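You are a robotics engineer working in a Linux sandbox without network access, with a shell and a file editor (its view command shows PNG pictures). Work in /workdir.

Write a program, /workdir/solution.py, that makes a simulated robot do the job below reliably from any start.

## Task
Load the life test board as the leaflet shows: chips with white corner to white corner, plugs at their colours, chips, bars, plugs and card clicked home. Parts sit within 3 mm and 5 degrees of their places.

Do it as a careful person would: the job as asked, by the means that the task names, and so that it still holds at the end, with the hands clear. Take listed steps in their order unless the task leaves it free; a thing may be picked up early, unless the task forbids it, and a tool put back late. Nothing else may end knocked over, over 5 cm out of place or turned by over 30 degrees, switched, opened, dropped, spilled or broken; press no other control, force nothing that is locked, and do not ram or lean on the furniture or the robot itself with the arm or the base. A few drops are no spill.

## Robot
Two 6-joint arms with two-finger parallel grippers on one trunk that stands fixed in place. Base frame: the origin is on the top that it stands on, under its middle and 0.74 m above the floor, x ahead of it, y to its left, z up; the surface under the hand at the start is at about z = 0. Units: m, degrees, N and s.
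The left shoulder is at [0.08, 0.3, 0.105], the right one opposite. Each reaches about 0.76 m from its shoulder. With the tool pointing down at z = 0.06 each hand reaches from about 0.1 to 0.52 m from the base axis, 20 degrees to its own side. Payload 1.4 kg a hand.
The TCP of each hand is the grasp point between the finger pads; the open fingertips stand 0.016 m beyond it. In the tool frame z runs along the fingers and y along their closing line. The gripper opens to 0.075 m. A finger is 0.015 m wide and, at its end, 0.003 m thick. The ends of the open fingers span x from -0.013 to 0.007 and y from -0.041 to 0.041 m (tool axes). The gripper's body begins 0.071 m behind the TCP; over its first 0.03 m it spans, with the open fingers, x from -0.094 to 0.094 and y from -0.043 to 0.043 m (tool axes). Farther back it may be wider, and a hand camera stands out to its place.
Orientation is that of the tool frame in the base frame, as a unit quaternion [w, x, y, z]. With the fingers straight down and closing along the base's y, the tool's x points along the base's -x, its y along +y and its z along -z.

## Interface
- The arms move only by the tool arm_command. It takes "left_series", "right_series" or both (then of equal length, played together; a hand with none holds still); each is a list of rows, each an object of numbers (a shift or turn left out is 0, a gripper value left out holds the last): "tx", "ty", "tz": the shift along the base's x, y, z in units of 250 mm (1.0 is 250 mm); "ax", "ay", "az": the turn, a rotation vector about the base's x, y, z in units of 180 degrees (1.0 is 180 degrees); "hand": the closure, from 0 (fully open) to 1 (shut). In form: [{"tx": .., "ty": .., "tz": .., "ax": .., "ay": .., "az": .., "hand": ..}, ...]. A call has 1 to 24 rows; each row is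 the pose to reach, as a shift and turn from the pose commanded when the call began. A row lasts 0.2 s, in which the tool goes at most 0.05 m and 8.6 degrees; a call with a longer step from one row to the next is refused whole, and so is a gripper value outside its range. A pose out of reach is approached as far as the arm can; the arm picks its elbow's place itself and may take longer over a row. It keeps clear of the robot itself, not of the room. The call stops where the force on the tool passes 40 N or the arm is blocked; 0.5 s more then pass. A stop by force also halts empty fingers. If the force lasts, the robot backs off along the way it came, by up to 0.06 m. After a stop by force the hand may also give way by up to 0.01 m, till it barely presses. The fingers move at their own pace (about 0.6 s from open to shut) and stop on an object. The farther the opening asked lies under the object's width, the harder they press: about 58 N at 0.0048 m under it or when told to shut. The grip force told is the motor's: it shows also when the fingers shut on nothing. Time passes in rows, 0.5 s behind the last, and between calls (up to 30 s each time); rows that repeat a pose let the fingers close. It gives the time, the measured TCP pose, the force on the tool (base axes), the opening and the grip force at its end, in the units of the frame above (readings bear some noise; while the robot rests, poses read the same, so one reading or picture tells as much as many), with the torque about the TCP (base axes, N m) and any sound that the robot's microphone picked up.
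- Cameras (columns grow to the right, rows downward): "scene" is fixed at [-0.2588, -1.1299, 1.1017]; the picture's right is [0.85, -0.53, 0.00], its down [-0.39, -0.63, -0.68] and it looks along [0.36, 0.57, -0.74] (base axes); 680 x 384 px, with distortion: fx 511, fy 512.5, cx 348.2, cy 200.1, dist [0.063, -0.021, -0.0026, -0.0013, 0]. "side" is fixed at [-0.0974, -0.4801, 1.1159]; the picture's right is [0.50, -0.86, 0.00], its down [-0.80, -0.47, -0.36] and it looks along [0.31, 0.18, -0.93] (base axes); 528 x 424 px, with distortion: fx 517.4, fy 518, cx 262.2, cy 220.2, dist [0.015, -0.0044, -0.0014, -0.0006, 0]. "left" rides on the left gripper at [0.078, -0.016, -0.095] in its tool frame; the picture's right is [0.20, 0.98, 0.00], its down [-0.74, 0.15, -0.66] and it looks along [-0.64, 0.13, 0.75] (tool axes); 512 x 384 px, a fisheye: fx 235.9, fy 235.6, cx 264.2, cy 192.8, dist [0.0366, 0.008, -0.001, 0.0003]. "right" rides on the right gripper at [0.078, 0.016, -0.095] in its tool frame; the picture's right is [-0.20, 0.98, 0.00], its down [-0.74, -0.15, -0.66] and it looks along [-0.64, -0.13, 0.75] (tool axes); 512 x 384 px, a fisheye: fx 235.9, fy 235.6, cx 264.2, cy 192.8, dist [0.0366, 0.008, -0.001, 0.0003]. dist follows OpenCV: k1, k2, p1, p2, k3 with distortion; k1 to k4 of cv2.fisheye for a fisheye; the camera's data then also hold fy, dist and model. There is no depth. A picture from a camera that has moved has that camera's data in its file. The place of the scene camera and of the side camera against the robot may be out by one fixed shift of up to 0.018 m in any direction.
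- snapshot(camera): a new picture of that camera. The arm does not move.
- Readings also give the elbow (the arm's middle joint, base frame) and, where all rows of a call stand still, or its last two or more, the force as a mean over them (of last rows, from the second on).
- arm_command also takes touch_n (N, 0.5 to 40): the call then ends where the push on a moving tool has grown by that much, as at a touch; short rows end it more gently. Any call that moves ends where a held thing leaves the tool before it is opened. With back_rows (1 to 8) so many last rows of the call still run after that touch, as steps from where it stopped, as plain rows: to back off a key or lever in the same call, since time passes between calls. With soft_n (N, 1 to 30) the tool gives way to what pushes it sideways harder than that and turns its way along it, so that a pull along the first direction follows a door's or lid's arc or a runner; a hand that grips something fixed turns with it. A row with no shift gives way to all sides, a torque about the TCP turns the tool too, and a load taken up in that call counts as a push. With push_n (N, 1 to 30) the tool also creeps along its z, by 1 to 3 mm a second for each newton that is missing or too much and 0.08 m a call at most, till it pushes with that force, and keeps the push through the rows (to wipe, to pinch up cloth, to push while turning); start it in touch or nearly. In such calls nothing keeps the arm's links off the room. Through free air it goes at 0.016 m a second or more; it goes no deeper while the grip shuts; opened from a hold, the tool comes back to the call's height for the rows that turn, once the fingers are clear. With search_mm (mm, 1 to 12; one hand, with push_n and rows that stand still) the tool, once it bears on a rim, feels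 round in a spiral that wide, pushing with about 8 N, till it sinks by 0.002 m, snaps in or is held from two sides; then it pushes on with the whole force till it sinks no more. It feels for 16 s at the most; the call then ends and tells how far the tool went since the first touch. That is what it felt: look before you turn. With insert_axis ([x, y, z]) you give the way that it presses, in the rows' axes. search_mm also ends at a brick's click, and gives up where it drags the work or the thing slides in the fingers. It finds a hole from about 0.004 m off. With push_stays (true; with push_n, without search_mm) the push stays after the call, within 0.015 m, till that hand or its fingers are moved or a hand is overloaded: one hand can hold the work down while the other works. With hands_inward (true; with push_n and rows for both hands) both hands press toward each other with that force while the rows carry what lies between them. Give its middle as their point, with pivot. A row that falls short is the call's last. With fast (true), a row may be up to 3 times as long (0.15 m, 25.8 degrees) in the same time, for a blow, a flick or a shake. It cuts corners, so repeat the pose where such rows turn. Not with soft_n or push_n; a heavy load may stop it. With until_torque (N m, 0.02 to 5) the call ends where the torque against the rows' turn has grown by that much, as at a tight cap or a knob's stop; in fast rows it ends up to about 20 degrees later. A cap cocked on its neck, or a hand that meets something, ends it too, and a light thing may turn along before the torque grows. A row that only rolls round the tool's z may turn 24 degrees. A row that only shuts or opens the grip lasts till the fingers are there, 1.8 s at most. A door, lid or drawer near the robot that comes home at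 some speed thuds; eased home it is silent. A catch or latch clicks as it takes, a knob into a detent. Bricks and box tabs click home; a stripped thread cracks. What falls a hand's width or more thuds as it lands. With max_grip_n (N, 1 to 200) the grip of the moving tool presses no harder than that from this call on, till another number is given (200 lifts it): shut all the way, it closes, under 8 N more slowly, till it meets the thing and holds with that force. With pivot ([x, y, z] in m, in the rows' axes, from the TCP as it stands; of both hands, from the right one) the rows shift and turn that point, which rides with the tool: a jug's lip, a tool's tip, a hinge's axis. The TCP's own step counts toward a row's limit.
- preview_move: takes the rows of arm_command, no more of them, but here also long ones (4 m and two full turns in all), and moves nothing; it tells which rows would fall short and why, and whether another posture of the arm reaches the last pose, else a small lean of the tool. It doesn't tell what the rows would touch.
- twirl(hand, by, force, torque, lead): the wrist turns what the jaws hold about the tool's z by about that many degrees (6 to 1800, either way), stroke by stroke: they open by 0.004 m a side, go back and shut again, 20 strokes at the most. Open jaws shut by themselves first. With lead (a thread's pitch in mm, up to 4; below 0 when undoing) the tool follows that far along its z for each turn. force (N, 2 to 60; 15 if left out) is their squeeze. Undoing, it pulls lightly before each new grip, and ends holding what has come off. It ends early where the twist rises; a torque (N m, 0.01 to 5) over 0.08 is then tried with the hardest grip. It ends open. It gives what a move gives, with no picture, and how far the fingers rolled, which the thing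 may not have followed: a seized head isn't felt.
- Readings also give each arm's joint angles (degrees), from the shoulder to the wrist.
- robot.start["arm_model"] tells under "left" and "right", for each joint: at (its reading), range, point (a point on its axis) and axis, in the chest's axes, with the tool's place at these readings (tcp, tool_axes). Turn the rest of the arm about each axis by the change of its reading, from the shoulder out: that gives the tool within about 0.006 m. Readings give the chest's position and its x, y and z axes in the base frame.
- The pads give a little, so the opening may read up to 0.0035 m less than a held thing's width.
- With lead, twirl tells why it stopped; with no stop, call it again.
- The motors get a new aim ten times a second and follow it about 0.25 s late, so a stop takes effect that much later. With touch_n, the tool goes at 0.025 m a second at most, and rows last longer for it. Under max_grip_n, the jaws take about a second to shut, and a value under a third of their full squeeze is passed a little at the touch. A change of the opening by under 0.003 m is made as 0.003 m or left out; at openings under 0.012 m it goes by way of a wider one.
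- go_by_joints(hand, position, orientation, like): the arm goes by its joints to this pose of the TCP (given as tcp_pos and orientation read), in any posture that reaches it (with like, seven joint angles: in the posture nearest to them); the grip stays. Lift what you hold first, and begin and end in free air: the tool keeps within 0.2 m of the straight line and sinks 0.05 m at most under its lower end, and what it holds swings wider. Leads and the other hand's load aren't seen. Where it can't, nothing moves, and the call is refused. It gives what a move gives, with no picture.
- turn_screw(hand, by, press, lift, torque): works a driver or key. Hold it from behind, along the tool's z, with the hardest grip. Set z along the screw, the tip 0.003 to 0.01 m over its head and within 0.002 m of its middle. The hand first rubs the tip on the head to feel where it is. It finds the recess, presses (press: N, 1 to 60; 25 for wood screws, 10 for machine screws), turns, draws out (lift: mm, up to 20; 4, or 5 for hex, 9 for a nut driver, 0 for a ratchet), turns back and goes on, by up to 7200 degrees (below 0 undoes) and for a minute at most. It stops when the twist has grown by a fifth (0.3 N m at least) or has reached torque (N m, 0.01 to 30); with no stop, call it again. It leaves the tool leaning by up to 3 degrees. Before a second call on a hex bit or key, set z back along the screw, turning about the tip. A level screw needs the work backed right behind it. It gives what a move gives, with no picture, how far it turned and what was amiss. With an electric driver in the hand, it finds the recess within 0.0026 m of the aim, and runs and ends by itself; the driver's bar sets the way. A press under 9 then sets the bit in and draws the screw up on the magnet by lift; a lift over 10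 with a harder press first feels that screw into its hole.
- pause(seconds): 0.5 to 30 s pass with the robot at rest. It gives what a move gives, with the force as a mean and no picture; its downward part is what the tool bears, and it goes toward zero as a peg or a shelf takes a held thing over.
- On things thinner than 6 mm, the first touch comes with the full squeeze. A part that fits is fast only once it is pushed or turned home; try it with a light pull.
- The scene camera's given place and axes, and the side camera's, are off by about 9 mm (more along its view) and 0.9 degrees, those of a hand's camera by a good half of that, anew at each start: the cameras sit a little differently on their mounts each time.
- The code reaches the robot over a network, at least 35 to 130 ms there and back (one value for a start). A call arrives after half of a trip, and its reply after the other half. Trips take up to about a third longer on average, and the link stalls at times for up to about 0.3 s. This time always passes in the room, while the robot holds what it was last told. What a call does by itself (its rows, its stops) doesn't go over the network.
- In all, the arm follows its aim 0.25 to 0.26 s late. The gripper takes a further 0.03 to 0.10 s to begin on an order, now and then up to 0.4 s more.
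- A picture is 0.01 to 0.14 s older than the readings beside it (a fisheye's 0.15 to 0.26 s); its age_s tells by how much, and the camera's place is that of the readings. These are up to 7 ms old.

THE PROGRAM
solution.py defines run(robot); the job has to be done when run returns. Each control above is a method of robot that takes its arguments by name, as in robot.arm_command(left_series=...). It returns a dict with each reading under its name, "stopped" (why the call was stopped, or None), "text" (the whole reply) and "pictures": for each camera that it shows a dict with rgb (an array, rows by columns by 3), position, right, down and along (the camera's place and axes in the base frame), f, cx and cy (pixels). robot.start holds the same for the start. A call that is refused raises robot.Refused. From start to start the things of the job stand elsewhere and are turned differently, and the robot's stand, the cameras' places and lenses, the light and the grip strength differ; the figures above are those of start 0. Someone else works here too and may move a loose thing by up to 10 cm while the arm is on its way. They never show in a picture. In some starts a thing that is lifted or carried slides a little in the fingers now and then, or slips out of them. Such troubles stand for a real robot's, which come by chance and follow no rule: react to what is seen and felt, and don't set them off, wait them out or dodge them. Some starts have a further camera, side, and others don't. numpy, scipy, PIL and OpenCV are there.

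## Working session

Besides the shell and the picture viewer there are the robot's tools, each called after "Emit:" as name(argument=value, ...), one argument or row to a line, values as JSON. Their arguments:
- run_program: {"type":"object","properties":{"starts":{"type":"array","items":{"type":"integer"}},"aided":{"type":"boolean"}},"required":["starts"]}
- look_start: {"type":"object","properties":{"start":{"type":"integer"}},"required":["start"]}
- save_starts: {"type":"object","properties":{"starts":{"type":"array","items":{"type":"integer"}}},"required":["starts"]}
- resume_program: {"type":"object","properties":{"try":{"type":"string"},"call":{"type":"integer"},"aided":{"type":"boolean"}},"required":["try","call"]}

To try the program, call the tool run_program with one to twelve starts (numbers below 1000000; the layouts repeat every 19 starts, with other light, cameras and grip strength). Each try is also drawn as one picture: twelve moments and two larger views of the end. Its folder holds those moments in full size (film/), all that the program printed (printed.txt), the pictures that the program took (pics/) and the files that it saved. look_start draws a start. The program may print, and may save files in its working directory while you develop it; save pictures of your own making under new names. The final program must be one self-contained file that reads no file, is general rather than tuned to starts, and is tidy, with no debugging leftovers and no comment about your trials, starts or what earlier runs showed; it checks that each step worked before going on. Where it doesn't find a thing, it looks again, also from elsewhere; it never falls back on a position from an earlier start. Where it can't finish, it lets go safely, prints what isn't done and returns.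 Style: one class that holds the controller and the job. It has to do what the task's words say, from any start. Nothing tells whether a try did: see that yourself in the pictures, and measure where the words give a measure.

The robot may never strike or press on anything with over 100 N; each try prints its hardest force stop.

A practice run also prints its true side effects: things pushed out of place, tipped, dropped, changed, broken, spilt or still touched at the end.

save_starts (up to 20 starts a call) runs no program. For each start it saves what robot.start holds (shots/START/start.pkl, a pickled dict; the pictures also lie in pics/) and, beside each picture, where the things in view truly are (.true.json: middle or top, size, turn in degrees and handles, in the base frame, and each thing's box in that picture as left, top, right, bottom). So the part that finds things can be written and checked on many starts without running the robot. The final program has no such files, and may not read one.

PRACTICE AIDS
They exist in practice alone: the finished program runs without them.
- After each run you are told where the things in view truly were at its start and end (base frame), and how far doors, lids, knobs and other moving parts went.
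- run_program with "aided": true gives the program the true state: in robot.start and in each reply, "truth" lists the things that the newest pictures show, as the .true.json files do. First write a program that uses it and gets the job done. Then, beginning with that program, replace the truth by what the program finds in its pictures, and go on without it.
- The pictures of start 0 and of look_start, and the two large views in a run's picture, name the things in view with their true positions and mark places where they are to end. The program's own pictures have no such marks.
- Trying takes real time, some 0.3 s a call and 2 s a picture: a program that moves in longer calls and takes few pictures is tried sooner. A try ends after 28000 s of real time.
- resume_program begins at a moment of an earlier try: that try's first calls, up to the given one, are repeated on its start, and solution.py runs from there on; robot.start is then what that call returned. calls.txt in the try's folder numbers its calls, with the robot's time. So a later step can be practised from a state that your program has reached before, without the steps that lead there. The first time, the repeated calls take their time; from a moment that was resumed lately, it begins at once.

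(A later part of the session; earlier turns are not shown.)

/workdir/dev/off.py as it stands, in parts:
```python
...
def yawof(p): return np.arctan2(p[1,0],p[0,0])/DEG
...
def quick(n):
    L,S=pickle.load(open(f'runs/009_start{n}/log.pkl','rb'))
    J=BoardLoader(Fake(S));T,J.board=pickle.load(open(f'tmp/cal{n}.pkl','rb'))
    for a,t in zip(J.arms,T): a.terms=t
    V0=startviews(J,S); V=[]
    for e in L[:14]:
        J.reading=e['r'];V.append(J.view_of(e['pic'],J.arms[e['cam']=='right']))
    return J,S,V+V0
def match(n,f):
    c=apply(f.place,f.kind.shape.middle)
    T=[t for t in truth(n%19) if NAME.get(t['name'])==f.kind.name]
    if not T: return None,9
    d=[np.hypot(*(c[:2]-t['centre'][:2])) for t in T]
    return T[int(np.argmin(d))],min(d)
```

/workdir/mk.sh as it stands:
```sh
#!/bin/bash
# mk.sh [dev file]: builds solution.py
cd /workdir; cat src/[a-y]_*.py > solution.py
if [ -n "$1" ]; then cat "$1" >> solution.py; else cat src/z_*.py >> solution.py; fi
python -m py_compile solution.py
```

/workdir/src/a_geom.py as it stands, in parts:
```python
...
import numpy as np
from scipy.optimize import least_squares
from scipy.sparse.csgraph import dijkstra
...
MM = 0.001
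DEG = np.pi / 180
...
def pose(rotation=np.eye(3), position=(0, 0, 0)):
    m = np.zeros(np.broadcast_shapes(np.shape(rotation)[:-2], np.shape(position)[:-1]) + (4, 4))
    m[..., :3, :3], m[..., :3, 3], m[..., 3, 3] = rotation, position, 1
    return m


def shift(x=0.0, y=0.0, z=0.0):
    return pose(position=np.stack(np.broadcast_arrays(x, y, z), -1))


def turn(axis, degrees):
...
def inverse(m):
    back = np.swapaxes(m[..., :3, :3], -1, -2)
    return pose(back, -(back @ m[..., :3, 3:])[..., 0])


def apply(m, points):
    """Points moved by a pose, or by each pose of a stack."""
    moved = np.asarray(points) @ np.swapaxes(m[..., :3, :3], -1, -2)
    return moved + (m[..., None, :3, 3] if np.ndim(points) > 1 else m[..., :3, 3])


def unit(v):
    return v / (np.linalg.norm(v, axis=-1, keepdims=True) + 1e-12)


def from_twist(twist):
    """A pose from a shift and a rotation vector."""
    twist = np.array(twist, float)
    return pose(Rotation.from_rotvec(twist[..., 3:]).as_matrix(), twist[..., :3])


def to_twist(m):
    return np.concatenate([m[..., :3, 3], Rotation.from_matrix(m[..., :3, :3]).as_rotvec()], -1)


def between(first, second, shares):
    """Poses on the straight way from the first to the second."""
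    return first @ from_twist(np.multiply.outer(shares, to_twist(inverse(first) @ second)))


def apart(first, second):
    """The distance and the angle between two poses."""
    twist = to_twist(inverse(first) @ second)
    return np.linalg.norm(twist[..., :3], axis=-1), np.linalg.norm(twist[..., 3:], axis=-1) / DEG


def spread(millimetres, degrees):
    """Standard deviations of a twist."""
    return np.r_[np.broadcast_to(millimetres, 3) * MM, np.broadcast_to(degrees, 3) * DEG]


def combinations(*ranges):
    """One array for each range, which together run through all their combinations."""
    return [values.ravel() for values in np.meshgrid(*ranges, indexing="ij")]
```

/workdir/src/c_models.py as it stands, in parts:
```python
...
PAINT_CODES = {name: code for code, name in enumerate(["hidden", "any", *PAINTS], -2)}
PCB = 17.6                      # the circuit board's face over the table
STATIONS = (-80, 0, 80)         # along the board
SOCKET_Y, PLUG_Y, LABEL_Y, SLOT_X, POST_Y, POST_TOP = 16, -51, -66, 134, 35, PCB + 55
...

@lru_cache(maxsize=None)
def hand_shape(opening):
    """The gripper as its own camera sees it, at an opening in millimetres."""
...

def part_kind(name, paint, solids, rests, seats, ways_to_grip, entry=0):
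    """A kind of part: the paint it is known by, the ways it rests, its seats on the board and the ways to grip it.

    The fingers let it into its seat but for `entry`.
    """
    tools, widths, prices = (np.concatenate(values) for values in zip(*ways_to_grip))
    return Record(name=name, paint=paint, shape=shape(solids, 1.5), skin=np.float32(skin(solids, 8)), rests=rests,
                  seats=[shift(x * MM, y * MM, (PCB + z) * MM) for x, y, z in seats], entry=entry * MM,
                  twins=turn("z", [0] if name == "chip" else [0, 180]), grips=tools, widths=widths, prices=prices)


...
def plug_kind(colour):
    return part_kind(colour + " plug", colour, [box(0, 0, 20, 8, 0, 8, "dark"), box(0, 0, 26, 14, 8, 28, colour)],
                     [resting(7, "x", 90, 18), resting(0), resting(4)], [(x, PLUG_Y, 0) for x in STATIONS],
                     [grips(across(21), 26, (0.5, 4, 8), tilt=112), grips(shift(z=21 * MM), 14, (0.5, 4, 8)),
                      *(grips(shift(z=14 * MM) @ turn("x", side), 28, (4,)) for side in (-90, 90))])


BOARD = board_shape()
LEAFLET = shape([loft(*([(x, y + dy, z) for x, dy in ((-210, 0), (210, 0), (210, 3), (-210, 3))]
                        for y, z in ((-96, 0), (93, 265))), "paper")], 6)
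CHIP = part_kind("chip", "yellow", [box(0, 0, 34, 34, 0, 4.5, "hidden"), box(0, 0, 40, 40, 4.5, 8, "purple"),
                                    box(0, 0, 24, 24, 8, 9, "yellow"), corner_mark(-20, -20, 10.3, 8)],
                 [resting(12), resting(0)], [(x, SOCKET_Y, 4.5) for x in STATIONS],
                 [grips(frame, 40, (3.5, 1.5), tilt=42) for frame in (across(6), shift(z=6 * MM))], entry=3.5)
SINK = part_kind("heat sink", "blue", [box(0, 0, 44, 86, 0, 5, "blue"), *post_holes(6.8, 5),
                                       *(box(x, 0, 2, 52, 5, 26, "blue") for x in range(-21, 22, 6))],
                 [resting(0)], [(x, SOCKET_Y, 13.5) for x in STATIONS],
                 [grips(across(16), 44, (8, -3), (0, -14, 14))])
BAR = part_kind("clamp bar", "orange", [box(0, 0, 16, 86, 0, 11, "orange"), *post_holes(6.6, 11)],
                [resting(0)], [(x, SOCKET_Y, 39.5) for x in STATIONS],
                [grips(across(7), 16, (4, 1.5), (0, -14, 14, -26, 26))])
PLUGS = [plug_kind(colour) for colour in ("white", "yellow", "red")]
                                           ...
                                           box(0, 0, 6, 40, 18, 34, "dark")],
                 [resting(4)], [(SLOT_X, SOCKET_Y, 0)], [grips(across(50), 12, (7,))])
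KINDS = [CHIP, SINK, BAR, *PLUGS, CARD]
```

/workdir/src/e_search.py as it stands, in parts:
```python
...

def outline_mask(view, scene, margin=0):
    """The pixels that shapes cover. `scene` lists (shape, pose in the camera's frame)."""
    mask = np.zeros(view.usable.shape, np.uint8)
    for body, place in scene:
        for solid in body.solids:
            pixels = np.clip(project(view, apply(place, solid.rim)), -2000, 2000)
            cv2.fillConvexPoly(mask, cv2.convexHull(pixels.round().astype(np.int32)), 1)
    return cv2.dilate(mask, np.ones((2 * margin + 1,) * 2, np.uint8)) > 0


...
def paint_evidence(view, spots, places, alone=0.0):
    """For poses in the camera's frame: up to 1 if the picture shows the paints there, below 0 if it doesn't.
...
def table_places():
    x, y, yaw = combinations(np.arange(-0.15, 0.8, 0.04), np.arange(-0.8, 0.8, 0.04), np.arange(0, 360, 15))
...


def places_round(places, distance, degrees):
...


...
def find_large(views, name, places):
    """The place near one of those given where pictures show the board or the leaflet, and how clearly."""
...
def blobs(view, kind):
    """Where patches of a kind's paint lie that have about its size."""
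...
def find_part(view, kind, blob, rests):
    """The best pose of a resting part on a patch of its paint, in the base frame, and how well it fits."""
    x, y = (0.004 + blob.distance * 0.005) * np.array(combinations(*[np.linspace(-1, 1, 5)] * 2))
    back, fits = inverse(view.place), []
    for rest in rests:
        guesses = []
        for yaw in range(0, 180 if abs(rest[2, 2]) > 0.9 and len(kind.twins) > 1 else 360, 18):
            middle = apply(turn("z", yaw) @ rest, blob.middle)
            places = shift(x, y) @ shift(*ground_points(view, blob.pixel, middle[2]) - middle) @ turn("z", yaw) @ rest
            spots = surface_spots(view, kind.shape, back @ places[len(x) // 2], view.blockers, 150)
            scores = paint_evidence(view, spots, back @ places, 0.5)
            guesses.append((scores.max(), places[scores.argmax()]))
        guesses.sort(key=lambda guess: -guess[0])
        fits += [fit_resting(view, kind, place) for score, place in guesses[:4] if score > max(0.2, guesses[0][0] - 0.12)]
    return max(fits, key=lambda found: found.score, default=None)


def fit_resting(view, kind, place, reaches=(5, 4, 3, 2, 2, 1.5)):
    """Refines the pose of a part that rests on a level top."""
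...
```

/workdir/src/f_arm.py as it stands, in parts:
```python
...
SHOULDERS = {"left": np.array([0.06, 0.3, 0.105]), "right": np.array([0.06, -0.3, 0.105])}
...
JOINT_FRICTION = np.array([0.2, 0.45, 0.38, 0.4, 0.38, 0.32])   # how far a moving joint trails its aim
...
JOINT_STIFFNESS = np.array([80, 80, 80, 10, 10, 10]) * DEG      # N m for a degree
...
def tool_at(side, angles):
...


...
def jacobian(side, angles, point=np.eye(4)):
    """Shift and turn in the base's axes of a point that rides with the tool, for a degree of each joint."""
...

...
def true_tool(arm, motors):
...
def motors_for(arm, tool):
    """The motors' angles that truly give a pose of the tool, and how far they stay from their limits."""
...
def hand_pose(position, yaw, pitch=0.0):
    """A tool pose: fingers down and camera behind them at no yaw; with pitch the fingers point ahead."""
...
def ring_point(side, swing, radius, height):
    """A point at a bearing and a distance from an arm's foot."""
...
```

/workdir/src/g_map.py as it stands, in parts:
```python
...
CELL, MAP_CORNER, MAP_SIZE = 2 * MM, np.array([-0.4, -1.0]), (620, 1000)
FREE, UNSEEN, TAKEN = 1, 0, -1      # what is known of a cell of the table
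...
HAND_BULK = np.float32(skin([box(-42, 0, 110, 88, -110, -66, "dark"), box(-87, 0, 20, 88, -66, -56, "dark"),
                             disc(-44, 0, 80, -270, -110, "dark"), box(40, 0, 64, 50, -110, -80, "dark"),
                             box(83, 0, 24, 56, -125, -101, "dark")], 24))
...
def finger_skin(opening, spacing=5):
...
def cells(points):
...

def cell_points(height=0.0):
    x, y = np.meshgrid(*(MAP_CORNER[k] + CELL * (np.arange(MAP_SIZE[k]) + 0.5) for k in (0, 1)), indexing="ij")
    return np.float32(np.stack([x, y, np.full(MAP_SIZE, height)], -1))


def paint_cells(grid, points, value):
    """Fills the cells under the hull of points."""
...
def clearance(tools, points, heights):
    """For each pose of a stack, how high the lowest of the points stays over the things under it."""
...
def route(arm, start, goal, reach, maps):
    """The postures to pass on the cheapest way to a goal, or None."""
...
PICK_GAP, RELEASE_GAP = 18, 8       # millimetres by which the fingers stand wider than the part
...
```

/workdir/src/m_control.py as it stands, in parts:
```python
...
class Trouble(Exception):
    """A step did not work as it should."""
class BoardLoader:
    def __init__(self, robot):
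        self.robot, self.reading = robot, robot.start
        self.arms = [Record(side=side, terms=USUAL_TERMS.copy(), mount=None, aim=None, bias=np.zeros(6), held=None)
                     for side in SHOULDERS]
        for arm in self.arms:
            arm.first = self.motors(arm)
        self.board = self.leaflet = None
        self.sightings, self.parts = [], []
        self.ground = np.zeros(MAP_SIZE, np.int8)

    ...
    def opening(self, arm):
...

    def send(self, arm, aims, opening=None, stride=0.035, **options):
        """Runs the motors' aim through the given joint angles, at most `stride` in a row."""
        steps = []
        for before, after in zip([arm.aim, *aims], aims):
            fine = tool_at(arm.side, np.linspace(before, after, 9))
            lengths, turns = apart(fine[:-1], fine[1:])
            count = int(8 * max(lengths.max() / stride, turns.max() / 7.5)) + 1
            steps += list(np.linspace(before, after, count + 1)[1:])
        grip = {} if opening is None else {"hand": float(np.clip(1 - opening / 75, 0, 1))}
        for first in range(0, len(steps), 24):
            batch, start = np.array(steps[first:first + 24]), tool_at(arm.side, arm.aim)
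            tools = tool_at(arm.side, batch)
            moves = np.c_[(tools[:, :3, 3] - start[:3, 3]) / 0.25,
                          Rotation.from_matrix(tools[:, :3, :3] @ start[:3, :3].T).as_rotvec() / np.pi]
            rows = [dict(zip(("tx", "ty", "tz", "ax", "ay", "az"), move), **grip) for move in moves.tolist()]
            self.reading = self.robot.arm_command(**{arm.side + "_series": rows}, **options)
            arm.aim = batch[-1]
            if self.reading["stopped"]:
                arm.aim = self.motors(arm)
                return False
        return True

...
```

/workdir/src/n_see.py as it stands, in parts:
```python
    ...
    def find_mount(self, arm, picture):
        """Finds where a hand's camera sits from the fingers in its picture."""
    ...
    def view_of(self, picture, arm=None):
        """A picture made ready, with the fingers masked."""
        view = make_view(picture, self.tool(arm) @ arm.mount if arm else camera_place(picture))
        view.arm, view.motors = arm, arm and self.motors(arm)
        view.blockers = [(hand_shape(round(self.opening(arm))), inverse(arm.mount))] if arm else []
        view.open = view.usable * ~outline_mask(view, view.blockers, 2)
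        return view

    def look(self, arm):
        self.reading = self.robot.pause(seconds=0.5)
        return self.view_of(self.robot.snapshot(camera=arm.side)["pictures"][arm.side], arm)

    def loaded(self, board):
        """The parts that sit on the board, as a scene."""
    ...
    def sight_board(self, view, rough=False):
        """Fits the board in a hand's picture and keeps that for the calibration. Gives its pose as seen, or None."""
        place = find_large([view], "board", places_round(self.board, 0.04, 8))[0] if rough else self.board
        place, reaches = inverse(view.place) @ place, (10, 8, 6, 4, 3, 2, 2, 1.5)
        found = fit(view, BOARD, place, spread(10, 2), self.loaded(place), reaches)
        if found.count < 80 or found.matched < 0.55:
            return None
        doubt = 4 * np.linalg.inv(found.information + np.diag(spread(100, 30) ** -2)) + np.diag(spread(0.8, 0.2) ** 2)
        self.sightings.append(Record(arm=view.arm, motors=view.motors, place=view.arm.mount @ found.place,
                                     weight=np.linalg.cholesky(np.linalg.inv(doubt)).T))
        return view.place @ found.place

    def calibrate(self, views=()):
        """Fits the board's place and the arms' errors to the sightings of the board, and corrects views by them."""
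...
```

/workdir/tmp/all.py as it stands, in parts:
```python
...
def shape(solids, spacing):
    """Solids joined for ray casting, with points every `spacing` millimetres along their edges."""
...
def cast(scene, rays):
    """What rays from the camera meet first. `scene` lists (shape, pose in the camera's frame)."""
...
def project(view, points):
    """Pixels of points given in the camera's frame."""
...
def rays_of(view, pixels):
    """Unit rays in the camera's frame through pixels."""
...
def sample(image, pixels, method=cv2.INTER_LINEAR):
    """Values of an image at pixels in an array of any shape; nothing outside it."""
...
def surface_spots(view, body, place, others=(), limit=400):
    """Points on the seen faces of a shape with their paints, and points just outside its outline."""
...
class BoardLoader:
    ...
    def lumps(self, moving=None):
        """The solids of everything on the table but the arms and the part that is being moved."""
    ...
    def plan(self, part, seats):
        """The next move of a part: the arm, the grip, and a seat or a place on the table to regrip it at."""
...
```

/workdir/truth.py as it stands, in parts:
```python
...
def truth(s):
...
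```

```bash
cd /workdir && python - <<'E'
p='src/c_models.py';s=open(p).read()
s=s.replace('''seats, ways_to_grip, entry=0):''','''seats, ways_to_grip, mouth, entry=0):''')
s=s.replace('''    The fingers let it into its seat but for `entry`.
''','''    Its guides take it `mouth` over its seat, and the fingers let it go down but for `entry`.
''')
s=s.replace("for x, y, z in seats], entry=entry * MM,","for x, y, z in seats], mouth=mouth * MM, entry=entry * MM,")
s=s.replace("for side in (-90, 90))])","for side in (-90, 90))], mouth=8)")
s=s.replace("shift(z=6 * MM))], entry=3.5)","shift(z=6 * MM))], mouth=4.5, entry=3.5)")
s=s.replace("(0, -14, 14))])","(0, -14, 14))], mouth=41.5)")
s=s.replace("(0, -14, 14, -26, 26))])","(0, -14, 14, -26, 26))], mouth=15.5)")
s=s.replace("12, (7,))])","12, (7,))], mouth=10)")
open(p,'w').write(s)

p='src/m_control.py';s=open(p).read()
s=s.replace('''        self.sightings, self.parts = [], []
''','''        self.sightings, self.parts, self.labels = [], [], np.zeros((3, 3))
''').replace("held=None)","held=None,\n                            parking=None)")
a=s.index('    def send(')
s=s[:a]+'''    def send(self, arm, aims, opening=None, stride=0.035):
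        """Runs the motors' aim through the given joint angles, at most `stride` in a row."""
        steps = []
        for before, after in zip([arm.aim, *aims], aims):
            fine = tool_at(arm.side, np.linspace(before, after, 9))
            lengths, turns = apart(fine[:-1], fine[1:])
            count = int(8 * max(lengths.max() / stride, turns.max() / 7.5)) + 1
            steps += list(np.linspace(before, after, count + 1)[1:])
        grip = {} if opening is None else {"hand": float(np.clip(1 - opening / 75, 0, 1))}
        for first in range(0, len(steps), 24):
            batch, start = np.array(steps[first:first + 24]), tool_at(arm.side, arm.aim)
            tools = tool_at(arm.side, batch)
            moves = np.c_[(tools[:, :3, 3] - start[:3, 3]) / 0.25,
                          Rotation.from_matrix(tools[:, :3, :3] @ start[:3, :3].T).as_rotvec() / np.pi]
            rows = [dict(zip(("tx", "ty", "tz", "ax", "ay", "az"), move), **grip) for move in moves.tolist()]
            self.reading, arm.aim = self.robot.arm_command(**{arm.side + "_series": rows}), batch[-1]
            if self.reading["stopped"]:
                reason = self.reading["stopped"]
                self.reset_aim(arm)
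                raise Trouble(reason)

    def reset_aim(self, arm):
        """Makes the commanded pose known, where the arm stands."""
        arm.aim = self.motors(arm) + arm.bias
        tool = tool_at(arm.side, arm.aim)
        x, y, z, w = Rotation.from_matrix(tool[:3, :3]).as_quat().tolist()
        self.reading = self.robot.go_by_joints(hand=arm.side, position=tool[:3, 3].tolist(), orientation=[w, x, y, z])

    def set_fingers(self, arm, opening):
        self.send(arm, [arm.aim], opening)

    # ------------------------------------------------------------ moving

    def glide(self, arm, goal, step=0.008, free=True):
        """Goes straight to a pose of the tool, allowing for the joints' friction. In `free` air it learns their sag."""
        here = self.tool(arm)
        distance, angle = apart(here, goal)
        count = int(max(distance / step, angle / 3)) + 1
        motors = motors_for(arm, between(here, goal, np.arange(1, count + 1) / count))[0]
        self.send(arm, motors + arm.bias + JOINT_FRICTION * np.clip((motors - self.motors(arm)) / 0.08, -1, 1))
        if free:
            arm.bias = arm.bias + 0.7 * np.clip(motors[-1] - self.motors(arm), -1, 1)

    def settle(self, arm, goal, tolerance=0.5 * MM):
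        for _ in range(4):
            self.glide(arm, goal)
            distance, angle = apart(self.tool(arm), goal)
            if distance < tolerance and angle < 0.5:
                break

    def rise(self, arm, height=0.035):
        self.glide(arm, shift(z=height) @ self.tool(arm), free=False)

    def travel(self, arm, goal, opening=None):
        """Goes round whatever stands in the way to a posture."""
        reach = finger_skin(round(max(self.opening(arm), opening or 0)))
        if arm.held:
            reach = np.r_[reach, apply(inverse(arm.held.grip), arm.held.kind.skin)]
        path = route(arm, self.motors(arm), goal, reach, self.maps(arm, arm.held, parked=False))
        if path is None:
            raise Trouble("no clear way")
        self.send(arm, path + arm.bias, opening)

    def go_to(self, arm, tool, opening=None):
        """Parks the other arm and travels to a pose of the tool."""
        other = self.arms[arm is self.arms[0]]
        if np.abs(self.motors(other) - other.parking).max() > 5:
            self.travel(other, other.parking)
        self.travel(arm, motors_for(arm, tool)[0], opening)

    def push(self, arm, tool, point, force):
        """Bears down with a force through a point, without letting the soft joints tilt the tool."""
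        motors = motors_for(arm, tool)[0]
        torques = -force * jacobian(arm.side, motors, shift(*apply(inverse(tool), point)))[2] / DEG
        self.send(arm, [motors + arm.bias + torques / JOINT_STIFFNESS], stride=0.004)

'''
open(p,'w').write(s)

p='src/n_see.py';s=open(p).read()
s=s.replace('''        view.open = view.usable * ~outline_mask(view, view.blockers, 2)
''','''        view.open = view.usable * ~outline_mask(view, view.blockers + self.load_in(view), 2)
''')
s=s.replace('''    def look(self, arm):''','''    @staticmethod
    def load_in(view):
        """The part in the fingers, as a scene in the camera's frame."""
        part = view.arm and view.arm.held
        return [(part.kind.shape, inverse(part.grip @ view.arm.mount))] if part else []

    def look(self, arm):''')
s=s.replace("self.loaded(place), reaches)","self.loaded(place) + self.load_in(view), reaches)")
s=s.replace('''        return view.place @ found.place

''','''        x, y = combinations(np.linspace(-10, 10, 5), (-2, 0, 2))
        pixels = project(view, apply(found.place @ shift(np.array(STATIONS) * MM), np.c_[x, y + LABEL_Y, 0 * x + PCB] * MM))
        self.labels += [(sample(view.shares[PAINT_CODES[kind.paint]], pixels) * sample(view.open, pixels)).mean(1)
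                        for kind in PLUGS]
        return view.place @ found.place

''')
s+='''    def things_in(self, view, kind=None):
        """The board, the leaflet and the parts, but for the loose ones of a kind, as a scene in the camera's frame."""
        things = [(BOARD, self.board), (LEAFLET, self.leaflet)]
        things += [(part.kind.shape, part.place) for part in self.parts if part not in self.loose(kind)]
        return [(body, inverse(view.place) @ place) for body, place in things if place is not None]

    def loose(self, kind):
        return [part for part in self.parts if part.kind is kind and part.seat is None]

    def take_stock(self, views, kind):
        """Looks for the loose parts of a kind, the nearest patches of its paint first."""
        self.parts = [part for part in self.parts if part not in self.loose(kind)
                      or not any(in_plain_sight(view, part) for view in views)]
        wanted = kind.count - sum(part.kind is kind and part.seat is not None for part in self.parts)
        patches = [(blob, view) for view in views for blob in blobs(view, kind)]
        for blob, view in sorted(patches, key=lambda patch: patch[0].distance):
            sure = [part for part in self.loose(kind) if part.score > SURE]
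            scene = self.things_in(view, kind) + [(kind.shape, inverse(view.place) @ part.place) for part in sure]
            hidden = cast(scene, rays_of(view, blob.pixel + NEIGHBOURS)).depth.min() < blob.distance + 0.015
            found = None if hidden or len(sure) >= wanted else find_part(view, kind, blob, kind.rests)
            if found and found.score > DOUBTFUL:
                self.parts.append(Part(kind, found.place, found.score - max(0, blob.distance - 0.3) / 3))
        kept = []
        for part in sorted(self.loose(kind), key=lambda part: -part.score):
            if len(kept) < wanted and all(np.linalg.norm(part.middle() - other.middle()) > 0.025 for other in kept):
                kept.append(part)
        self.parts = [part for part in self.parts if part not in self.loose(kind)] + kept

    def map_ground(self, view):
        """Marks the cells that a hand's picture shows as bare table or as taken by something dark."""
        low, high = np.sort(np.array(cells(view.place[:3, 3] + np.array([[-0.42], [0.42]]))).T, axis=0)
        window = np.s_[low[0]:high[0], low[1]:high[1]]
        unknown = view.open * ~outline_mask(view, self.things_in(view), 3)
        bare, dark = False, True
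        for height in (0, 9 * MM):
            points = cell_points()[window] + np.float32([0, 0, height])
            steep = unit(points - np.float32(view.place[:3, 3]))[..., 2] < -0.55
            pixels = project(view, apply(np.float32(inverse(view.place)), points))
            bare = bare | steep & (sample(view.shares[PAINT_CODES["table"]] * view.open, pixels) > 0.6)
            dark = dark & steep & (sample(view.shares[PAINT_CODES["dark"]] * unknown, pixels) > 0.5)
        self.ground[window][cv2.morphologyEx(np.uint8(dark), cv2.MORPH_OPEN, np.ones((5, 5))) > 0] = TAKEN
        self.ground[window][bare] = FREE

    def fixed_views(self):
        names = [name for name in self.robot.start["pictures"] if name not in SHOULDERS]
        return [self.view_of(self.robot.snapshot(camera=name)["pictures"][name]) for name in names]

    def find_leaflet(self, views, places):
        facing = unit(apply(inverse(places), self.board[:3, 3]))[:, 1] < -0.6
        place, score = find_large(views, "leaflet", places[facing])
        self.leaflet = place if score > 0.1 else self.leaflet

    def first_look(self):
        """Finds the board and the leaflet roughly, and draws both hands back to where they can swing freely."""
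        pictures = dict(self.robot.start["pictures"])
        for arm in self.arms:
            self.find_mount(arm, pictures[arm.side])
        views = [self.view_of(pictures.pop(arm.side), arm) for arm in self.arms] + [*map(self.view_of, pictures.values())]
        self.board = find_large(views, "board", table_places())[0]
        self.find_leaflet(views, table_places())
        for arm in self.arms:
            self.reset_aim(arm)
            arm.parking = lookout(arm, arm.aim[0], 0.19)
            self.send(arm, [arm.parking], 75)

    def sweep(self, arm, radius):
        """Pictures from round an arm's foot, from its inner side to its outer side, where it then parks."""
        views, maps = [], self.maps(arm, parked=False)
        for swing in np.arange(-100, 100, 32) * np.sign(SHOULDERS[arm.side][1]):
            for motors in (lookout(arm, swing, radius), lookout(arm, swing, radius - 0.03)):
                if clearance(true_tool(arm, motors[None]), np.r_[HAND_BULK, finger_skin(75)], maps.far) > 0:
                    self.travel(arm, motors, 75)
                    views.append(self.look(arm))
                    arm.parking = motors
                    break
        return views

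    def survey(self, radius=0.19):
        """Looks all round, calibrates the arms by the board, and lists the loose parts."""
        views = [view for arm in self.arms for view in self.sweep(arm, radius)]
        known = list(self.sightings)
        for rough in (True, False):
            self.sightings = list(known)
            for view in views:
                self.sight_board(view, rough)
            self.calibrate(views)
        if self.leaflet is not None:
            self.find_leaflet(views, places_round(self.leaflet, 0.04, 8))
        distant = self.fixed_views()
        for kind in KINDS:
            self.take_stock(views + distant, kind)
        for view in views:
            self.map_ground(view)
        self.work_area = np.array([*apply(self.board, BOARD.corners), *SHOULDERS.values(), *map(Part.middle, self.parts)])

'''
open(p,'w').write(s)

p='src/e_search.py';s=open(p).read()
s=s.replace('''        fits += [fit_resting(view, kind, place) for score, place in guesses[:4] if score > max(0.2, guesses[0][0] - 0.12)]
''','''        for score, place in guesses[:4]:
            if score > max(0.2, guesses[0][0] - 0.12):
                fits.append(fit_resting(view, kind, place))
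                fits[-1].score -= 0.06 * (rest is not rests[0])
''')
s+='''def in_plain_sight(view, part):
    """Whether a picture from near by has a clear view of where a part is thought to be."""
    points = apply(inverse(view.place) @ part.place, part.kind.skin)
    return np.linalg.norm(points[0]) < 0.3 and sample(view.open, project(view, points)).mean() > 0.6


'''
s=s.replace('''def outline_mask(''','''SURE, DOUBTFUL = 0.6, 0.42          # scores of a part's fit
NEIGHBOURS = np.array([[0, 0], [2, 0], [-2, 0], [0, 2], [0, -2]])


def outline_mask(''')
open(p,'w').write(s)

p='src/c_models.py';s=open(p).read()
s=s.replace("twins=turn(","count=1 if \"plug\" in name else len(seats),\n                  twins=turn(")
s+='''class Part:
    def __init__(s,kind,place,score): s.kind,s.place,s.score,s.seat,s.grip=kind,place,score,None,None
    def middle(s): return apply(s.place,s.kind.shape.middle)


'''
open(p,'w').write(s)

p='src/f_arm.py';s=open(p).read()
s+='''def lookout(arm, swing, radius):
    """A posture that looks out over the table from above everything on it."""
    return motors_for(arm, hand_pose(ring_point(arm.side, swing, radius, 0.155), swing))[0]


'''
open(p,'w').write(s)
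p='src/g_map.py';s=open(p).read()
s=s.replace('''def cell_points(height=0.0):''','''@lru_cache(maxsize=None)
def cell_points():''').replace("np.full(MAP_SIZE, height)","0 * x")
open(p,'w').write(s)
E
cat > src/p_job.py <<'E'
    # ------------------------------------------------------------ handling

    def refind(self, view, part):
        """Corrects a part's place by a close picture. False if it doesn't show the part about there."""
        back, kind = inverse(view.place), part.kind
        middle = shift(*part.middle())
        places = places_round(middle, 0.008, 10) @ inverse(middle) @ part.place
        spots = surface_spots(view, kind.shape, back @ part.place, view.blockers, 300)
        found = fit_resting(view, kind, places[paint_evidence(view, spots, back @ places).argmax()], (7, 5, 4, 3, 2, 2, 1.5))
        if found.score > DOUBTFUL:
            part.place, part.score = found.place, found.score
        return found.score > DOUBTFUL

    def fit_held(self, view, others=()):
        """Measures how the part lies in the fingers."""
        arm, part = view.arm, view.arm.held
        closing = np.abs(part.grip[:3, 1]) > 0.7
        found = fit(view, part.kind.shape, inverse(part.grip @ arm.mount), spread(np.where(closing, 0.5, 2), np.where(closing, 5, 1)),
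                    others, prior=inverse(part.first_grip @ arm.mount))
        if found.matched < 0.3:
            raise Trouble("the part doesn't lie in the fingers as it should")
        part.grip = inverse(arm.mount @ found.place)

    def pick(self, part, move):
        arm = move.arm
        expected = part.place
        self.go_to(arm, shift(z=0.035) @ part.place @ move.start, move.opening)
        view = self.look(arm)
        if not self.refind(view, part):
            self.take_stock([view], part.kind)
            raise Trouble("the part isn't where it was")
        self.map_ground(view)
        self.settle(arm, shift(z=0.02) @ part.place @ move.start, 1 * MM)
        if not self.refind(self.look(arm), part):
            raise Trouble("the part isn't where it was")
        self.settle(arm, shift(z=0.015) @ part.place @ move.start, 1 * MM)
        self.glide(arm, part.place @ move.start, 0.005, free=False)
        offset = to_twist(inverse(part.place @ move.start) @ self.tool(arm)) * (1, 0, 1, 0, 1, 0)
        self.set_fingers(arm, 0)
        if not -5 < self.opening(arm) - move.width < 3:
            self.set_fingers(arm, move.opening)
            self.rise(arm)
            raise Trouble("the fingers didn't close on the part")
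        arm.held, part.grip = part, move.grip @ from_twist(offset)
        part.first_grip = part.grip
        self.rise(arm)
        self.fit_held(self.look(arm))

    def release(self, arm, gap):
        part, arm.held = arm.held, None
        part.place = self.tool(arm) @ inverse(part.grip)
        self.set_fingers(arm, self.opening(arm) + 2 + gap)

    def put_down(self, arm, place):
        part = arm.held
        self.go_to(arm, shift(z=0.025) @ place @ part.grip)
        self.fit_held(self.look(arm))
        self.settle(arm, shift(z=0.008) @ place @ part.grip, 1 * MM)
        self.glide(arm, shift(z=-0.003) @ place @ part.grip, 0.003, free=False)
        self.release(arm, PICK_GAP)
        part.place = place
        self.rise(arm)

    def over_seat(self, arm, seat):
        """Where a picture shows the seat, and the held part in the seat's frame."""
        view = self.look(arm)
        board = self.sight_board(view)
        if board is None:
            board = self.sight_board(view, rough=True)
        if board is None:
            raise Trouble("the board isn't seen")
        seen = inverse(view.place) @ board
        self.fit_held(view, [(BOARD, seen)] + self.loaded(seen))
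        return board @ seat, inverse(board @ seat) @ self.tool(arm) @ inverse(arm.held.grip)

    def insert(self, arm, seat):
        part = arm.held
        kind = part.kind
        self.go_to(arm, shift(z=kind.mouth + 0.02) @ self.board @ seat @ part.grip)
        for attempt in range(4):
            goal, offset = self.over_seat(arm, seat)
            if attempt and np.abs(to_twist(offset) / spread((0.5, 0.5, 100), 0.8)).max() < 1:
                break
            self.settle(arm, goal @ shift(z=kind.mouth + 0.004) @ part.grip)
        self.glide(arm, goal @ shift(z=kind.mouth - 0.005) @ part.grip, 0.002, free=False)
        goal, offset = self.over_seat(arm, seat)
        self.glide(arm, goal @ shift(z=-0.002) @ part.grip, 0.004, free=False)
        goal, offset = self.over_seat(arm, seat)
        for force in (8, 16, 24, 30) if kind not in (CHIP, SINK) else (5,):
            self.push(arm, goal @ part.grip, goal[:3, 3], force)
        self.over_seat(arm, seat)
        self.push(arm, self.tool(arm), goal[:3, 3], 0)
        self.release(arm, RELEASE_GAP)
        part.seat, part.place = seat, self.board @ seat
        self.rise(arm)
        if kind is CHIP:
            self.set_fingers(arm, 0)
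            tip = goal @ shift(z=0.009)
            tool = pose(self.tool(arm)[:3, :3], tip[:3, 3]) @ shift(-MM, 0, -0.016)
            self.settle(arm, shift(z=0.01) @ tool, 1 * MM)
            self.glide(arm, tool, 0.003, free=False)
            for force in (8, 16, 24, 30):
                self.push(arm, tool, tip[:3, 3], force)
            self.push(arm, self.tool(arm), tip[:3, 3], 0)
            self.rise(arm)

    def free_seats(self, kind):
        taken = [part.seat[:3, 3] for part in self.parts if part.kind is kind and part.seat is not None]
        seats = kind.seats
        if kind in PLUGS:
            seats = [seats[linear_sum_assignment(-self.labels)[1][PLUGS.index(kind)]]]
        return [seat for seat in seats if all(np.linalg.norm(seat[:3, 3] - other) > 0.01 for other in taken)]

    def step(self, kind):
        """Moves one part of a kind to its seat, or nearer to it."""
        for part in self.loose(kind):
            move = self.plan(part, self.free_seats(kind))
            if np.isfinite(move.price):
                self.pick(part, move)
                if move.seat is None:
                    self.put_down(move.arm, move.place)
                else:
                    self.insert(move.arm, move.seat)
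                return
        raise Trouble("no part to take")

    def do_job(self):
        self.first_look()
        self.survey()
        for kind in KINDS:
            while self.free_seats(kind):
                self.step(kind)


E
cat > src/z_run.py <<'E'
def run(robot):
    BoardLoader(robot).do_job()
E
sed -i 's/from scipy.optimize import least_squares/from scipy.optimize import least_squares, linear_sum_assignment/' src/a_geom.py
cat > dev/trace.py <<'E'
import pickle,time,traceback,sys,functools
np.set_printoptions(precision=2,suppress=True,linewidth=200,legacy='1.25')
LOG=open('trace.txt','a',buffering=1);CALLS=[]
def say(*a): print(*a,file=LOG)
class Rec:
    def __init__(s,r): s.r=r;s.start=r.start;s.Refused=r.Refused;s.n=0;s.t=0;s.f=open('calls.pkl','wb');pickle.dump(dict(r.start),s.f)
    def __getattr__(s,name):
        def call(**k):
            s.n+=1
            try: o=getattr(s.r,name)(**k)
            except s.Refused as e: say('  REFUSED',name,e);pickle.dump((name,k,str(e)),s.f);raise
            pickle.dump((name,k,o),s.f);s.f.flush();s.t=o.get('t',s.t)
            extra={x:y for x,y in o.items() if not x.startswith(('left_','right_','chest')) and x not in('t','text','pictures','truth') and y}
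            if extra and name!='preview_move': say(f'  #{s.n} {name}',extra)
            return o
        return call
def tw(m): t=to_twist(m);return np.r_[t[:3]/MM,t[3:]/DEG].round(1)
def wrap(name,after):
    f=getattr(BoardLoader,name)
    def g(self,*a,**k):
        o=f(self,*a,**k);m=after(self,o,*a,**k)
        if m is not None: say(f'#{self.robot.n} t{self.robot.t:.0f} {name}',m)
        return o
    setattr(BoardLoader,name,g)
def where(p): return f"({p[0,3]*1000:.0f},{p[1,3]*1000:.0f},{p[2,3]*1000:.0f},y{np.arctan2(p[1,0],p[0,0])/DEG:.0f})"
def tilt(T): return round(np.arccos(np.clip(-T[2,2],-1,1))/DEG)
wrap('survey',lambda J,o,*a,**k:f"board {where(J.board)} leaflet {where(J.leaflet)} "+' '.join(f"{p.kind.name[:3]}{where(p.place)}{p.score:.2f}" for p in J.parts)+f"\n labels {J.labels.ravel()} terms {J.arms[0].terms} {J.arms[1].terms}")
wrap('plan',lambda J,m,p,s:f"{p.kind.name} {where(p.place)} price {m.price:.1f} {m.arm.side} v{m.variant} w{m.width} tilt {tilt(p.place@m.grip)}>{tilt(m.place@m.grip)} to {where(m.place)} {'seat' if m.seat is not None else 'spot'}")
wrap('refind',lambda J,o,v,p:f"{o} {where(p.place)} {p.score:.2f}")
wrap('fit_held',lambda J,o,v,*a:f"{tw(v.arm.held.first_grip@inverse(v.arm.held.grip))} w{J.opening(v.arm):.1f} m{LAST[0].matched:.2f}")
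wrap('over_seat',lambda J,o,a,s:f"{tw(o[1])}")
wrap('settle',lambda J,o,a,g,*r:f"err {tw(inverse(g)@J.tool(a))} bias {a.bias}")
wrap('push',lambda J,o,a,t,p,f:f"{f}N off {(J.tool(a)-t)[:3,3]/MM} rot {tw(inverse(t)@J.tool(a))[3:]} F {J.reading[a.side+'_wrist_force']}")
wrap('glide',lambda J,o,a,g,*r,free=True:None if free else f"off {(J.tool(a)-g)[:3,3]/MM} rot {tw(inverse(g)@J.tool(a))[3:]} F {J.reading[a.side+'_wrist_force']}")
LAST=[None];_fit=fit
def fit(*a,**k):
    LAST[0]=_fit(*a,**k);return LAST[0]
def run(robot):
    J=BoardLoader(Rec(robot))
    try: J.do_job()
    except Exception: say(traceback.format_exc());print(traceback.format_exc()[-300:])
    say('END cpu',time.process_time())
E
./mk.sh dev/trace.py
cat > tmp/t20.py <<'E'
exec(open("dev/off.py").read())
for n in map(int,sys.argv[1:]):
    J,S,V=quick(n);t0=time.time();views=V[:14]
    J.find_leaflet(V[14:],table_places());l0=J.leaflet;J.find_leaflet(views,places_round(J.leaflet,.04,8))
    for v in views: J.sight_board(v)
    t1=time.time()
    for k in KINDS: J.take_stock(views+V[16:],k)
    t2=time.time()
    for v in views: J.map_ground(v)
    L=[t for t in truth(n%19) if 'leaf' in t['name']]
    print(n,'leaf',l0[:2,3],round(yawof(l0)),J.leaflet[:2,3],round(yawof(J.leaflet)),L and (L[0]['centre'][:2],L[0]['yaw']),'labels',linear_sum_assignment(-J.labels)[1],f'{t1-t0:.0f} {t2-t1:.0f} {time.time()-t2:.0f}s')
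    o=[]
    for p in J.parts:
        t,d=match(n,p);dy=(yawof(p.place)-t['yaw']+180)%360-180 if t else 0
        if p.kind is not CHIP and abs(p.place[2,2])>.5: dy=(dy+90)%180-90
        o.append(f"{p.kind.name[:3]}:{d*1000:.0f}mm,{dy:.0f}d,{p.score:.2f}"+('' if t is None or (t['tilt']>45)==(abs(p.place[2,2])<.5) else '!REST'))
    print('  ',len(o),' '.join(o),flush=True)
    g=np.array([[0,0,0],[128,128,128],[200,220,230]],np.uint8)[J.ground+1]
    for l in J.lumps()[3:]:
        m=paint_cells(np.zeros(MAP_SIZE,np.uint8),l,1)>0;g[m]=(g[m]*.6+np.array([0,0,100])).astype(np.uint8)
    cv2.imwrite(f'tmp/g{n}.png',g[100:560][::-1,::-1])
E
(python tmp/t20.py 19 20 21 22 23 > tmp/o1.txt 2>&1 &  python tmp/t20.py 24 25 26 27 28 > tmp/o2.txt 2>&1; wait); cat tmp/o1.txt tmp/o2.txt
```

```text
19 leaf [ 0.551 -0.464] -83 [ 0.551 -0.461] -82 ([0.56, -0.46], -82.0) labels [2 1 0] 4 5 0s
   13 chi:2mm,-0d,0.76 chi:7mm,-0d,0.76 chi:1mm,-1d,0.70 hea:1mm,-1d,0.89 hea:5mm,0d,0.85 hea:2mm,0d,0.78 cla:3mm,0d,0.73 cla:1mm,0d,0.72 cla:3mm,0d,0.65 whi:2mm,-1d,0.66 yel:1mm,1d,0.70 red:3mm,89d,0.57 pat:4mm,4d,0.55
20 leaf [ 0.561 -0.297] -95 [ 0.564 -0.289] -96 ([0.571, -0.291], -95.0) labels [2 1 0] 3 3 0s
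   13 chi:2mm,1d,0.79 chi:5mm,0d,0.73 chi:2mm,0d,0.66 hea:1mm,-1d,0.88 hea:1mm,-0d,0.87 hea:0mm,-0d,0.87 cla:1mm,-1d,0.82 cla:2mm,0d,0.76 cla:1mm,-1d,0.72 whi:3mm,-1d,0.64 yel:3mm,0d,0.78 red:2mm,-0d,0.74 pat:2mm,-1d,0.63
21 leaf [ 0.551 -0.446] -82 [ 0.544 -0.432] -84 ([0.554, -0.431], -84.0) labels [2 1 0] 3 6 0s
   13 chi:2mm,-1d,0.74 chi:2mm,0d,0.70 chi:1mm,-3d,0.68 hea:2mm,-1d,0.90 hea:1mm,-0d,0.85 hea:1mm,-0d,0.79 cla:3mm,-0d,0.77 cla:5mm,-0d,0.67 cla:1mm,-1d,0.56 whi:2mm,-1d,0.60 yel:2mm,0d,0.66 red:3mm,1d,0.67 pat:5mm,0d,0.47
22 leaf [ 0.56  -0.337] -77 [ 0.562 -0.335] -76 ([0.566, -0.328], -78.0) labels [2 1 0] 3 6 0s
   13 chi:9mm,0d,0.78 chi:1mm,0d,0.75 chi:2mm,-0d,0.72 hea:1mm,-1d,0.91 hea:7mm,1d,0.91 hea:2mm,-0d,0.87 cla:3mm,-0d,0.78 cla:3mm,-0d,0.75 cla:1mm,0d,0.61 whi:1mm,0d,0.61 yel:0mm,-1d,0.77 red:2mm,-2d,0.66 pat:3mm,0d,0.58
23 leaf [ 0.537 -0.229] -111 [ 0.533 -0.224] -110 ([0.539, -0.235], -111.0) labels [2 1 0] 3 6 0s
   13 chi:1mm,-0d,0.73 chi:3mm,-0d,0.68 chi:1mm,-1d,0.67 hea:1mm,0d,0.91 hea:1mm,1d,0.89 hea:1mm,-0d,0.88 cla:1mm,-1d,0.82 cla:2mm,0d,0.74 cla:2mm,-1d,0.70 whi:3mm,0d,0.64 yel:1mm,-2d,0.64 red:1mm,-2d,0.65 pat:202mm,-72d,0.57
24 leaf [0.228 0.585] 24 [0.219 0.593] 23 [] labels [2 1 0] 4 10 1s
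   13 chi:0mm,90d,0.76 chi:2mm,0d,0.73 chi:3mm,-1d,0.72 hea:7mm,-0d,0.85 hea:4mm,-0d,0.83 hea:4mm,-11d,0.70 cla:8mm,-0d,0.63 cla:9mm,-1d,0.61 cla:5mm,-0d,0.57 whi:5mm,0d,0.54!REST yel:5mm,176d,0.57 red:9mm,94d,0.56 pat:5mm,0d,0.53
25 leaf [0.551 0.04 ] -89 [0.547 0.029] -87 ([0.559, 0.037], -89.0) labels [2 1 0] 3 3 1s
   13 chi:2mm,0d,0.74 chi:2mm,0d,0.73 chi:2mm,0d,0.69 hea:1mm,-0d,0.85 hea:2mm,-1d,0.82 hea:1mm,-0d,0.76 cla:1mm,-0d,0.85 cla:0mm,-1d,0.85 cla:0mm,-0d,0.81 whi:0mm,1d,0.82 yel:1mm,-0d,0.66 red:1mm,-0d,0.69 pat:1mm,-0d,0.72
26 leaf [ 0.554 -0.466] -82 [ 0.554 -0.437] -81 ([0.562, -0.448], -83.0) labels [2 1 0] 3 5 0s
   13 chi:1mm,-0d,0.72 chi:1mm,-0d,0.67 chi:1mm,-0d,0.66 hea:1mm,-0d,0.88 hea:3mm,-0d,0.88 hea:0mm,-0d,0.83 cla:2mm,-0d,0.86 cla:1mm,-0d,0.78 cla:1mm,-0d,0.76 whi:1mm,-1d,0.67 yel:1mm,-2d,0.60 red:2mm,0d,0.71 pat:3mm,1d,0.56
27 leaf [ 0.57  -0.274] -77 [ 0.564 -0.268] -78 ([0.575, -0.273], -77.0) labels [2 1 0] 3 6 1s
   13 chi:2mm,-1d,0.75 chi:4mm,-1d,0.75 chi:3mm,-1d,0.74 hea:2mm,-0d,0.90 hea:1mm,-0d,0.86 hea:1mm,-0d,0.69 cla:3mm,-1d,0.69 cla:3mm,-1d,0.63 cla:8mm,-2d,0.60 whi:5mm,1d,0.62 yel:4mm,1d,0.63 red:4mm,-0d,0.48 pat:3mm,-0d,0.52
28 leaf [ 0.545 -0.396] -92 [ 0.567 -0.408] -91 ([0.575, -0.408], -93.0) labels [2 1 0] 3 6 0s
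   13 chi:2mm,0d,0.74 chi:0mm,-0d,0.70 chi:1mm,0d,0.68 hea:1mm,0d,0.92 hea:3mm,-1d,0.86 hea:0mm,-0d,0.83 cla:1mm,0d,0.81 cla:3mm,-1d,0.78 cla:1mm,-0d,0.72 whi:2mm,1d,0.74 yel:1mm,0d,0.75 red:5mm,-1d,0.45 pat:2mm,1d,0.57
```

```bash
cd /workdir && python - <<'E'
import cv2,numpy as np
ims=[cv2.imread(f'tmp/g{n}.png') for n in (19,23,24,25)]
cv2.imwrite('tmp/v.png',cv2.resize(np.vstack([np.hstack(ims[:2]),np.hstack(ims[2:])]),None,fx=.75,fy=.75,interpolation=cv2.INTER_AREA))
E
```

```text
(no output)
```

View /workdir/tmp/v.png

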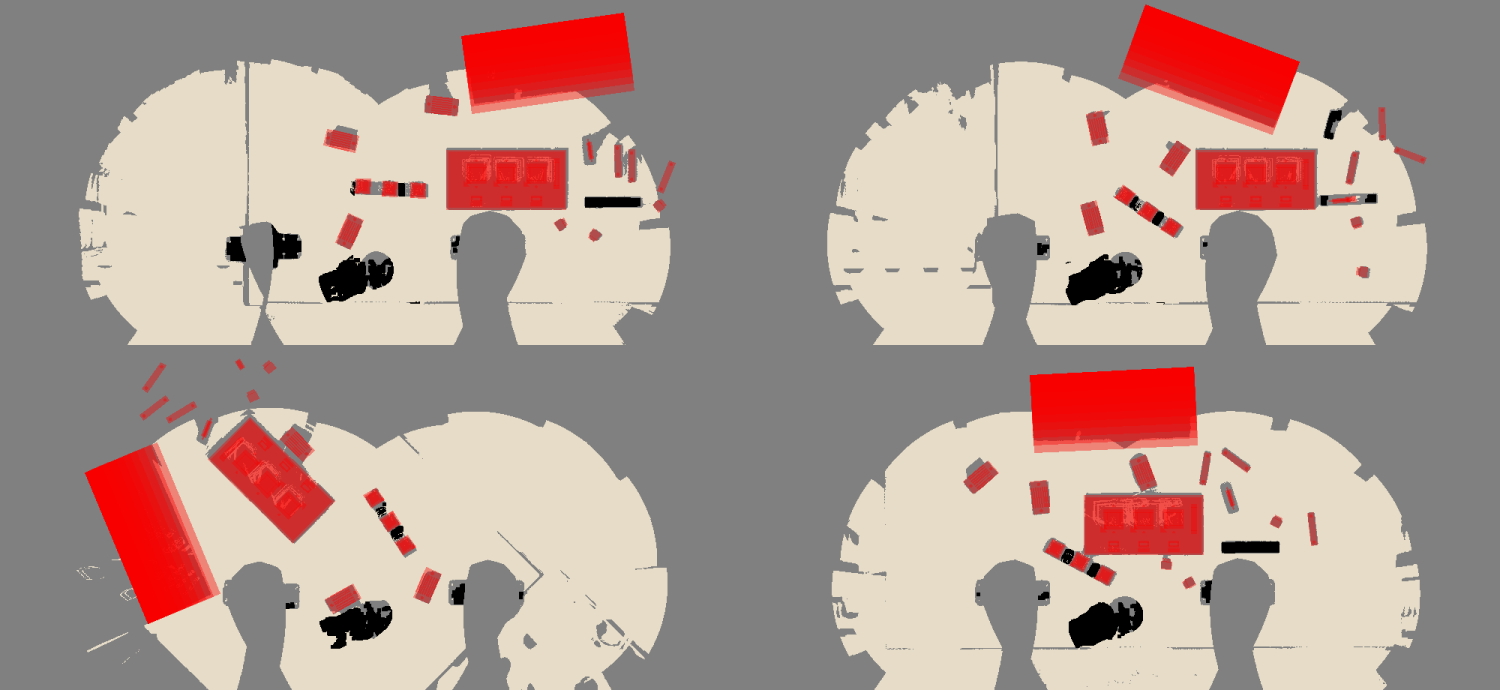

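Emit:
run_program(
  starts=[19],
)

```text
start 19: the program ran to its end; ended at 626 s after 573 calls; force stops 0; side effects: none; picture: runs/012_start19/film.png
truly, at the start (base frame, m): heat sink middle [0.345, 0.092, 0.013], turned -12.0 degrees; heat sink middle [0.1, 0.072, 0.013], turned 66.0 degrees; heat sink middle [0.438, -0.177, 0.013], turned 173.0 degrees; ceramic chip middle [0.219, 0.037, 0.017], turned -92.0 degrees; clamp bar middle [0.289, -0.646, 0.006], turned -89.0 degrees; red load plug middle [0.17, -0.757, 0.007], turned 131.0 degrees; ceramic chip middle [0.216, -0.038, 0.017], turned -92.0 degrees; clamp bar middle [0.275, -0.682, 0.006], turned -90.0 degrees; yellow load plug middle [0.121, -0.496, 0.007], turned -147.0 degrees; ceramic chip middle [0.213, -0.113, 0.017], turned -92.0 degrees; clamp bar middle [0.248, -0.774, 0.006], turned -112.0 degrees; white load plug middle [0.091, -0.583, 0.007], turned 52.0 degrees; pattern card middle [0.318, -0.57, 0.032], turned -85.0 degrees; board leaflet middle [0.56, -0.46, 0.133], turned -82.0 degrees; card block middle [0.318, -0.569, 0.007], turned -85.0 degrees; chip stand middle [0.216, -0.038, 0.006], turned -92.0 degrees
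truly, at the end (base frame, m): heat sink middle [0.291, -0.538, 0.021], turned -74.0 degrees; heat sink middle [0.257, -0.35, 0.045], turned 90.0 degrees; heat sink middle [0.255, -0.27, 0.045], turned 90.0 degrees; ceramic chip middle [0.256, -0.43, 0.029], turned -90.0 degrees; clamp bar middle [0.256, -0.35, 0.064], turned -90.0 degrees; red load plug middle [0.17, -0.757, 0.007], turned 131.0 degrees; ceramic chip middle [0.256, -0.27, 0.028], turned -90.0 degrees; clamp bar middle [0.256, -0.27, 0.064], turned -90.0 degrees; yellow load plug middle [0.12, -0.495, 0.007], turned -146.0 degrees; ceramic chip middle [0.256, -0.35, 0.028], turned -91.0 degrees; clamp bar middle [0.256, -0.43, 0.064], turned -90.0 degrees; white load plug middle [0.089, -0.612, 0.014], turned -65.0 degrees; pattern card middle [0.319, -0.571, 0.032], turned -85.0 degrees; plug carrier middle [0.18, -0.635, 0.005], turned -90.0 degrees; card block middle [0.318, -0.569, 0.007], turned -85.0 degrees; board leaflet middle [0.56, -0.46, 0.133], turned -82.0 degrees
 in do_job
    self.step(kind)
    ~~~~~~~~~^^^^^^
  File "solution.py", line 1334, in step
    self.pick(part, move)
    ~~~~~~~~~^^^^^^^^^^^^
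  File "solution.py", line 1258, in pick
    raise Trouble("the fingers didn't close on the part")
<run_path>.Trouble: the fingers didn't close on the part
```

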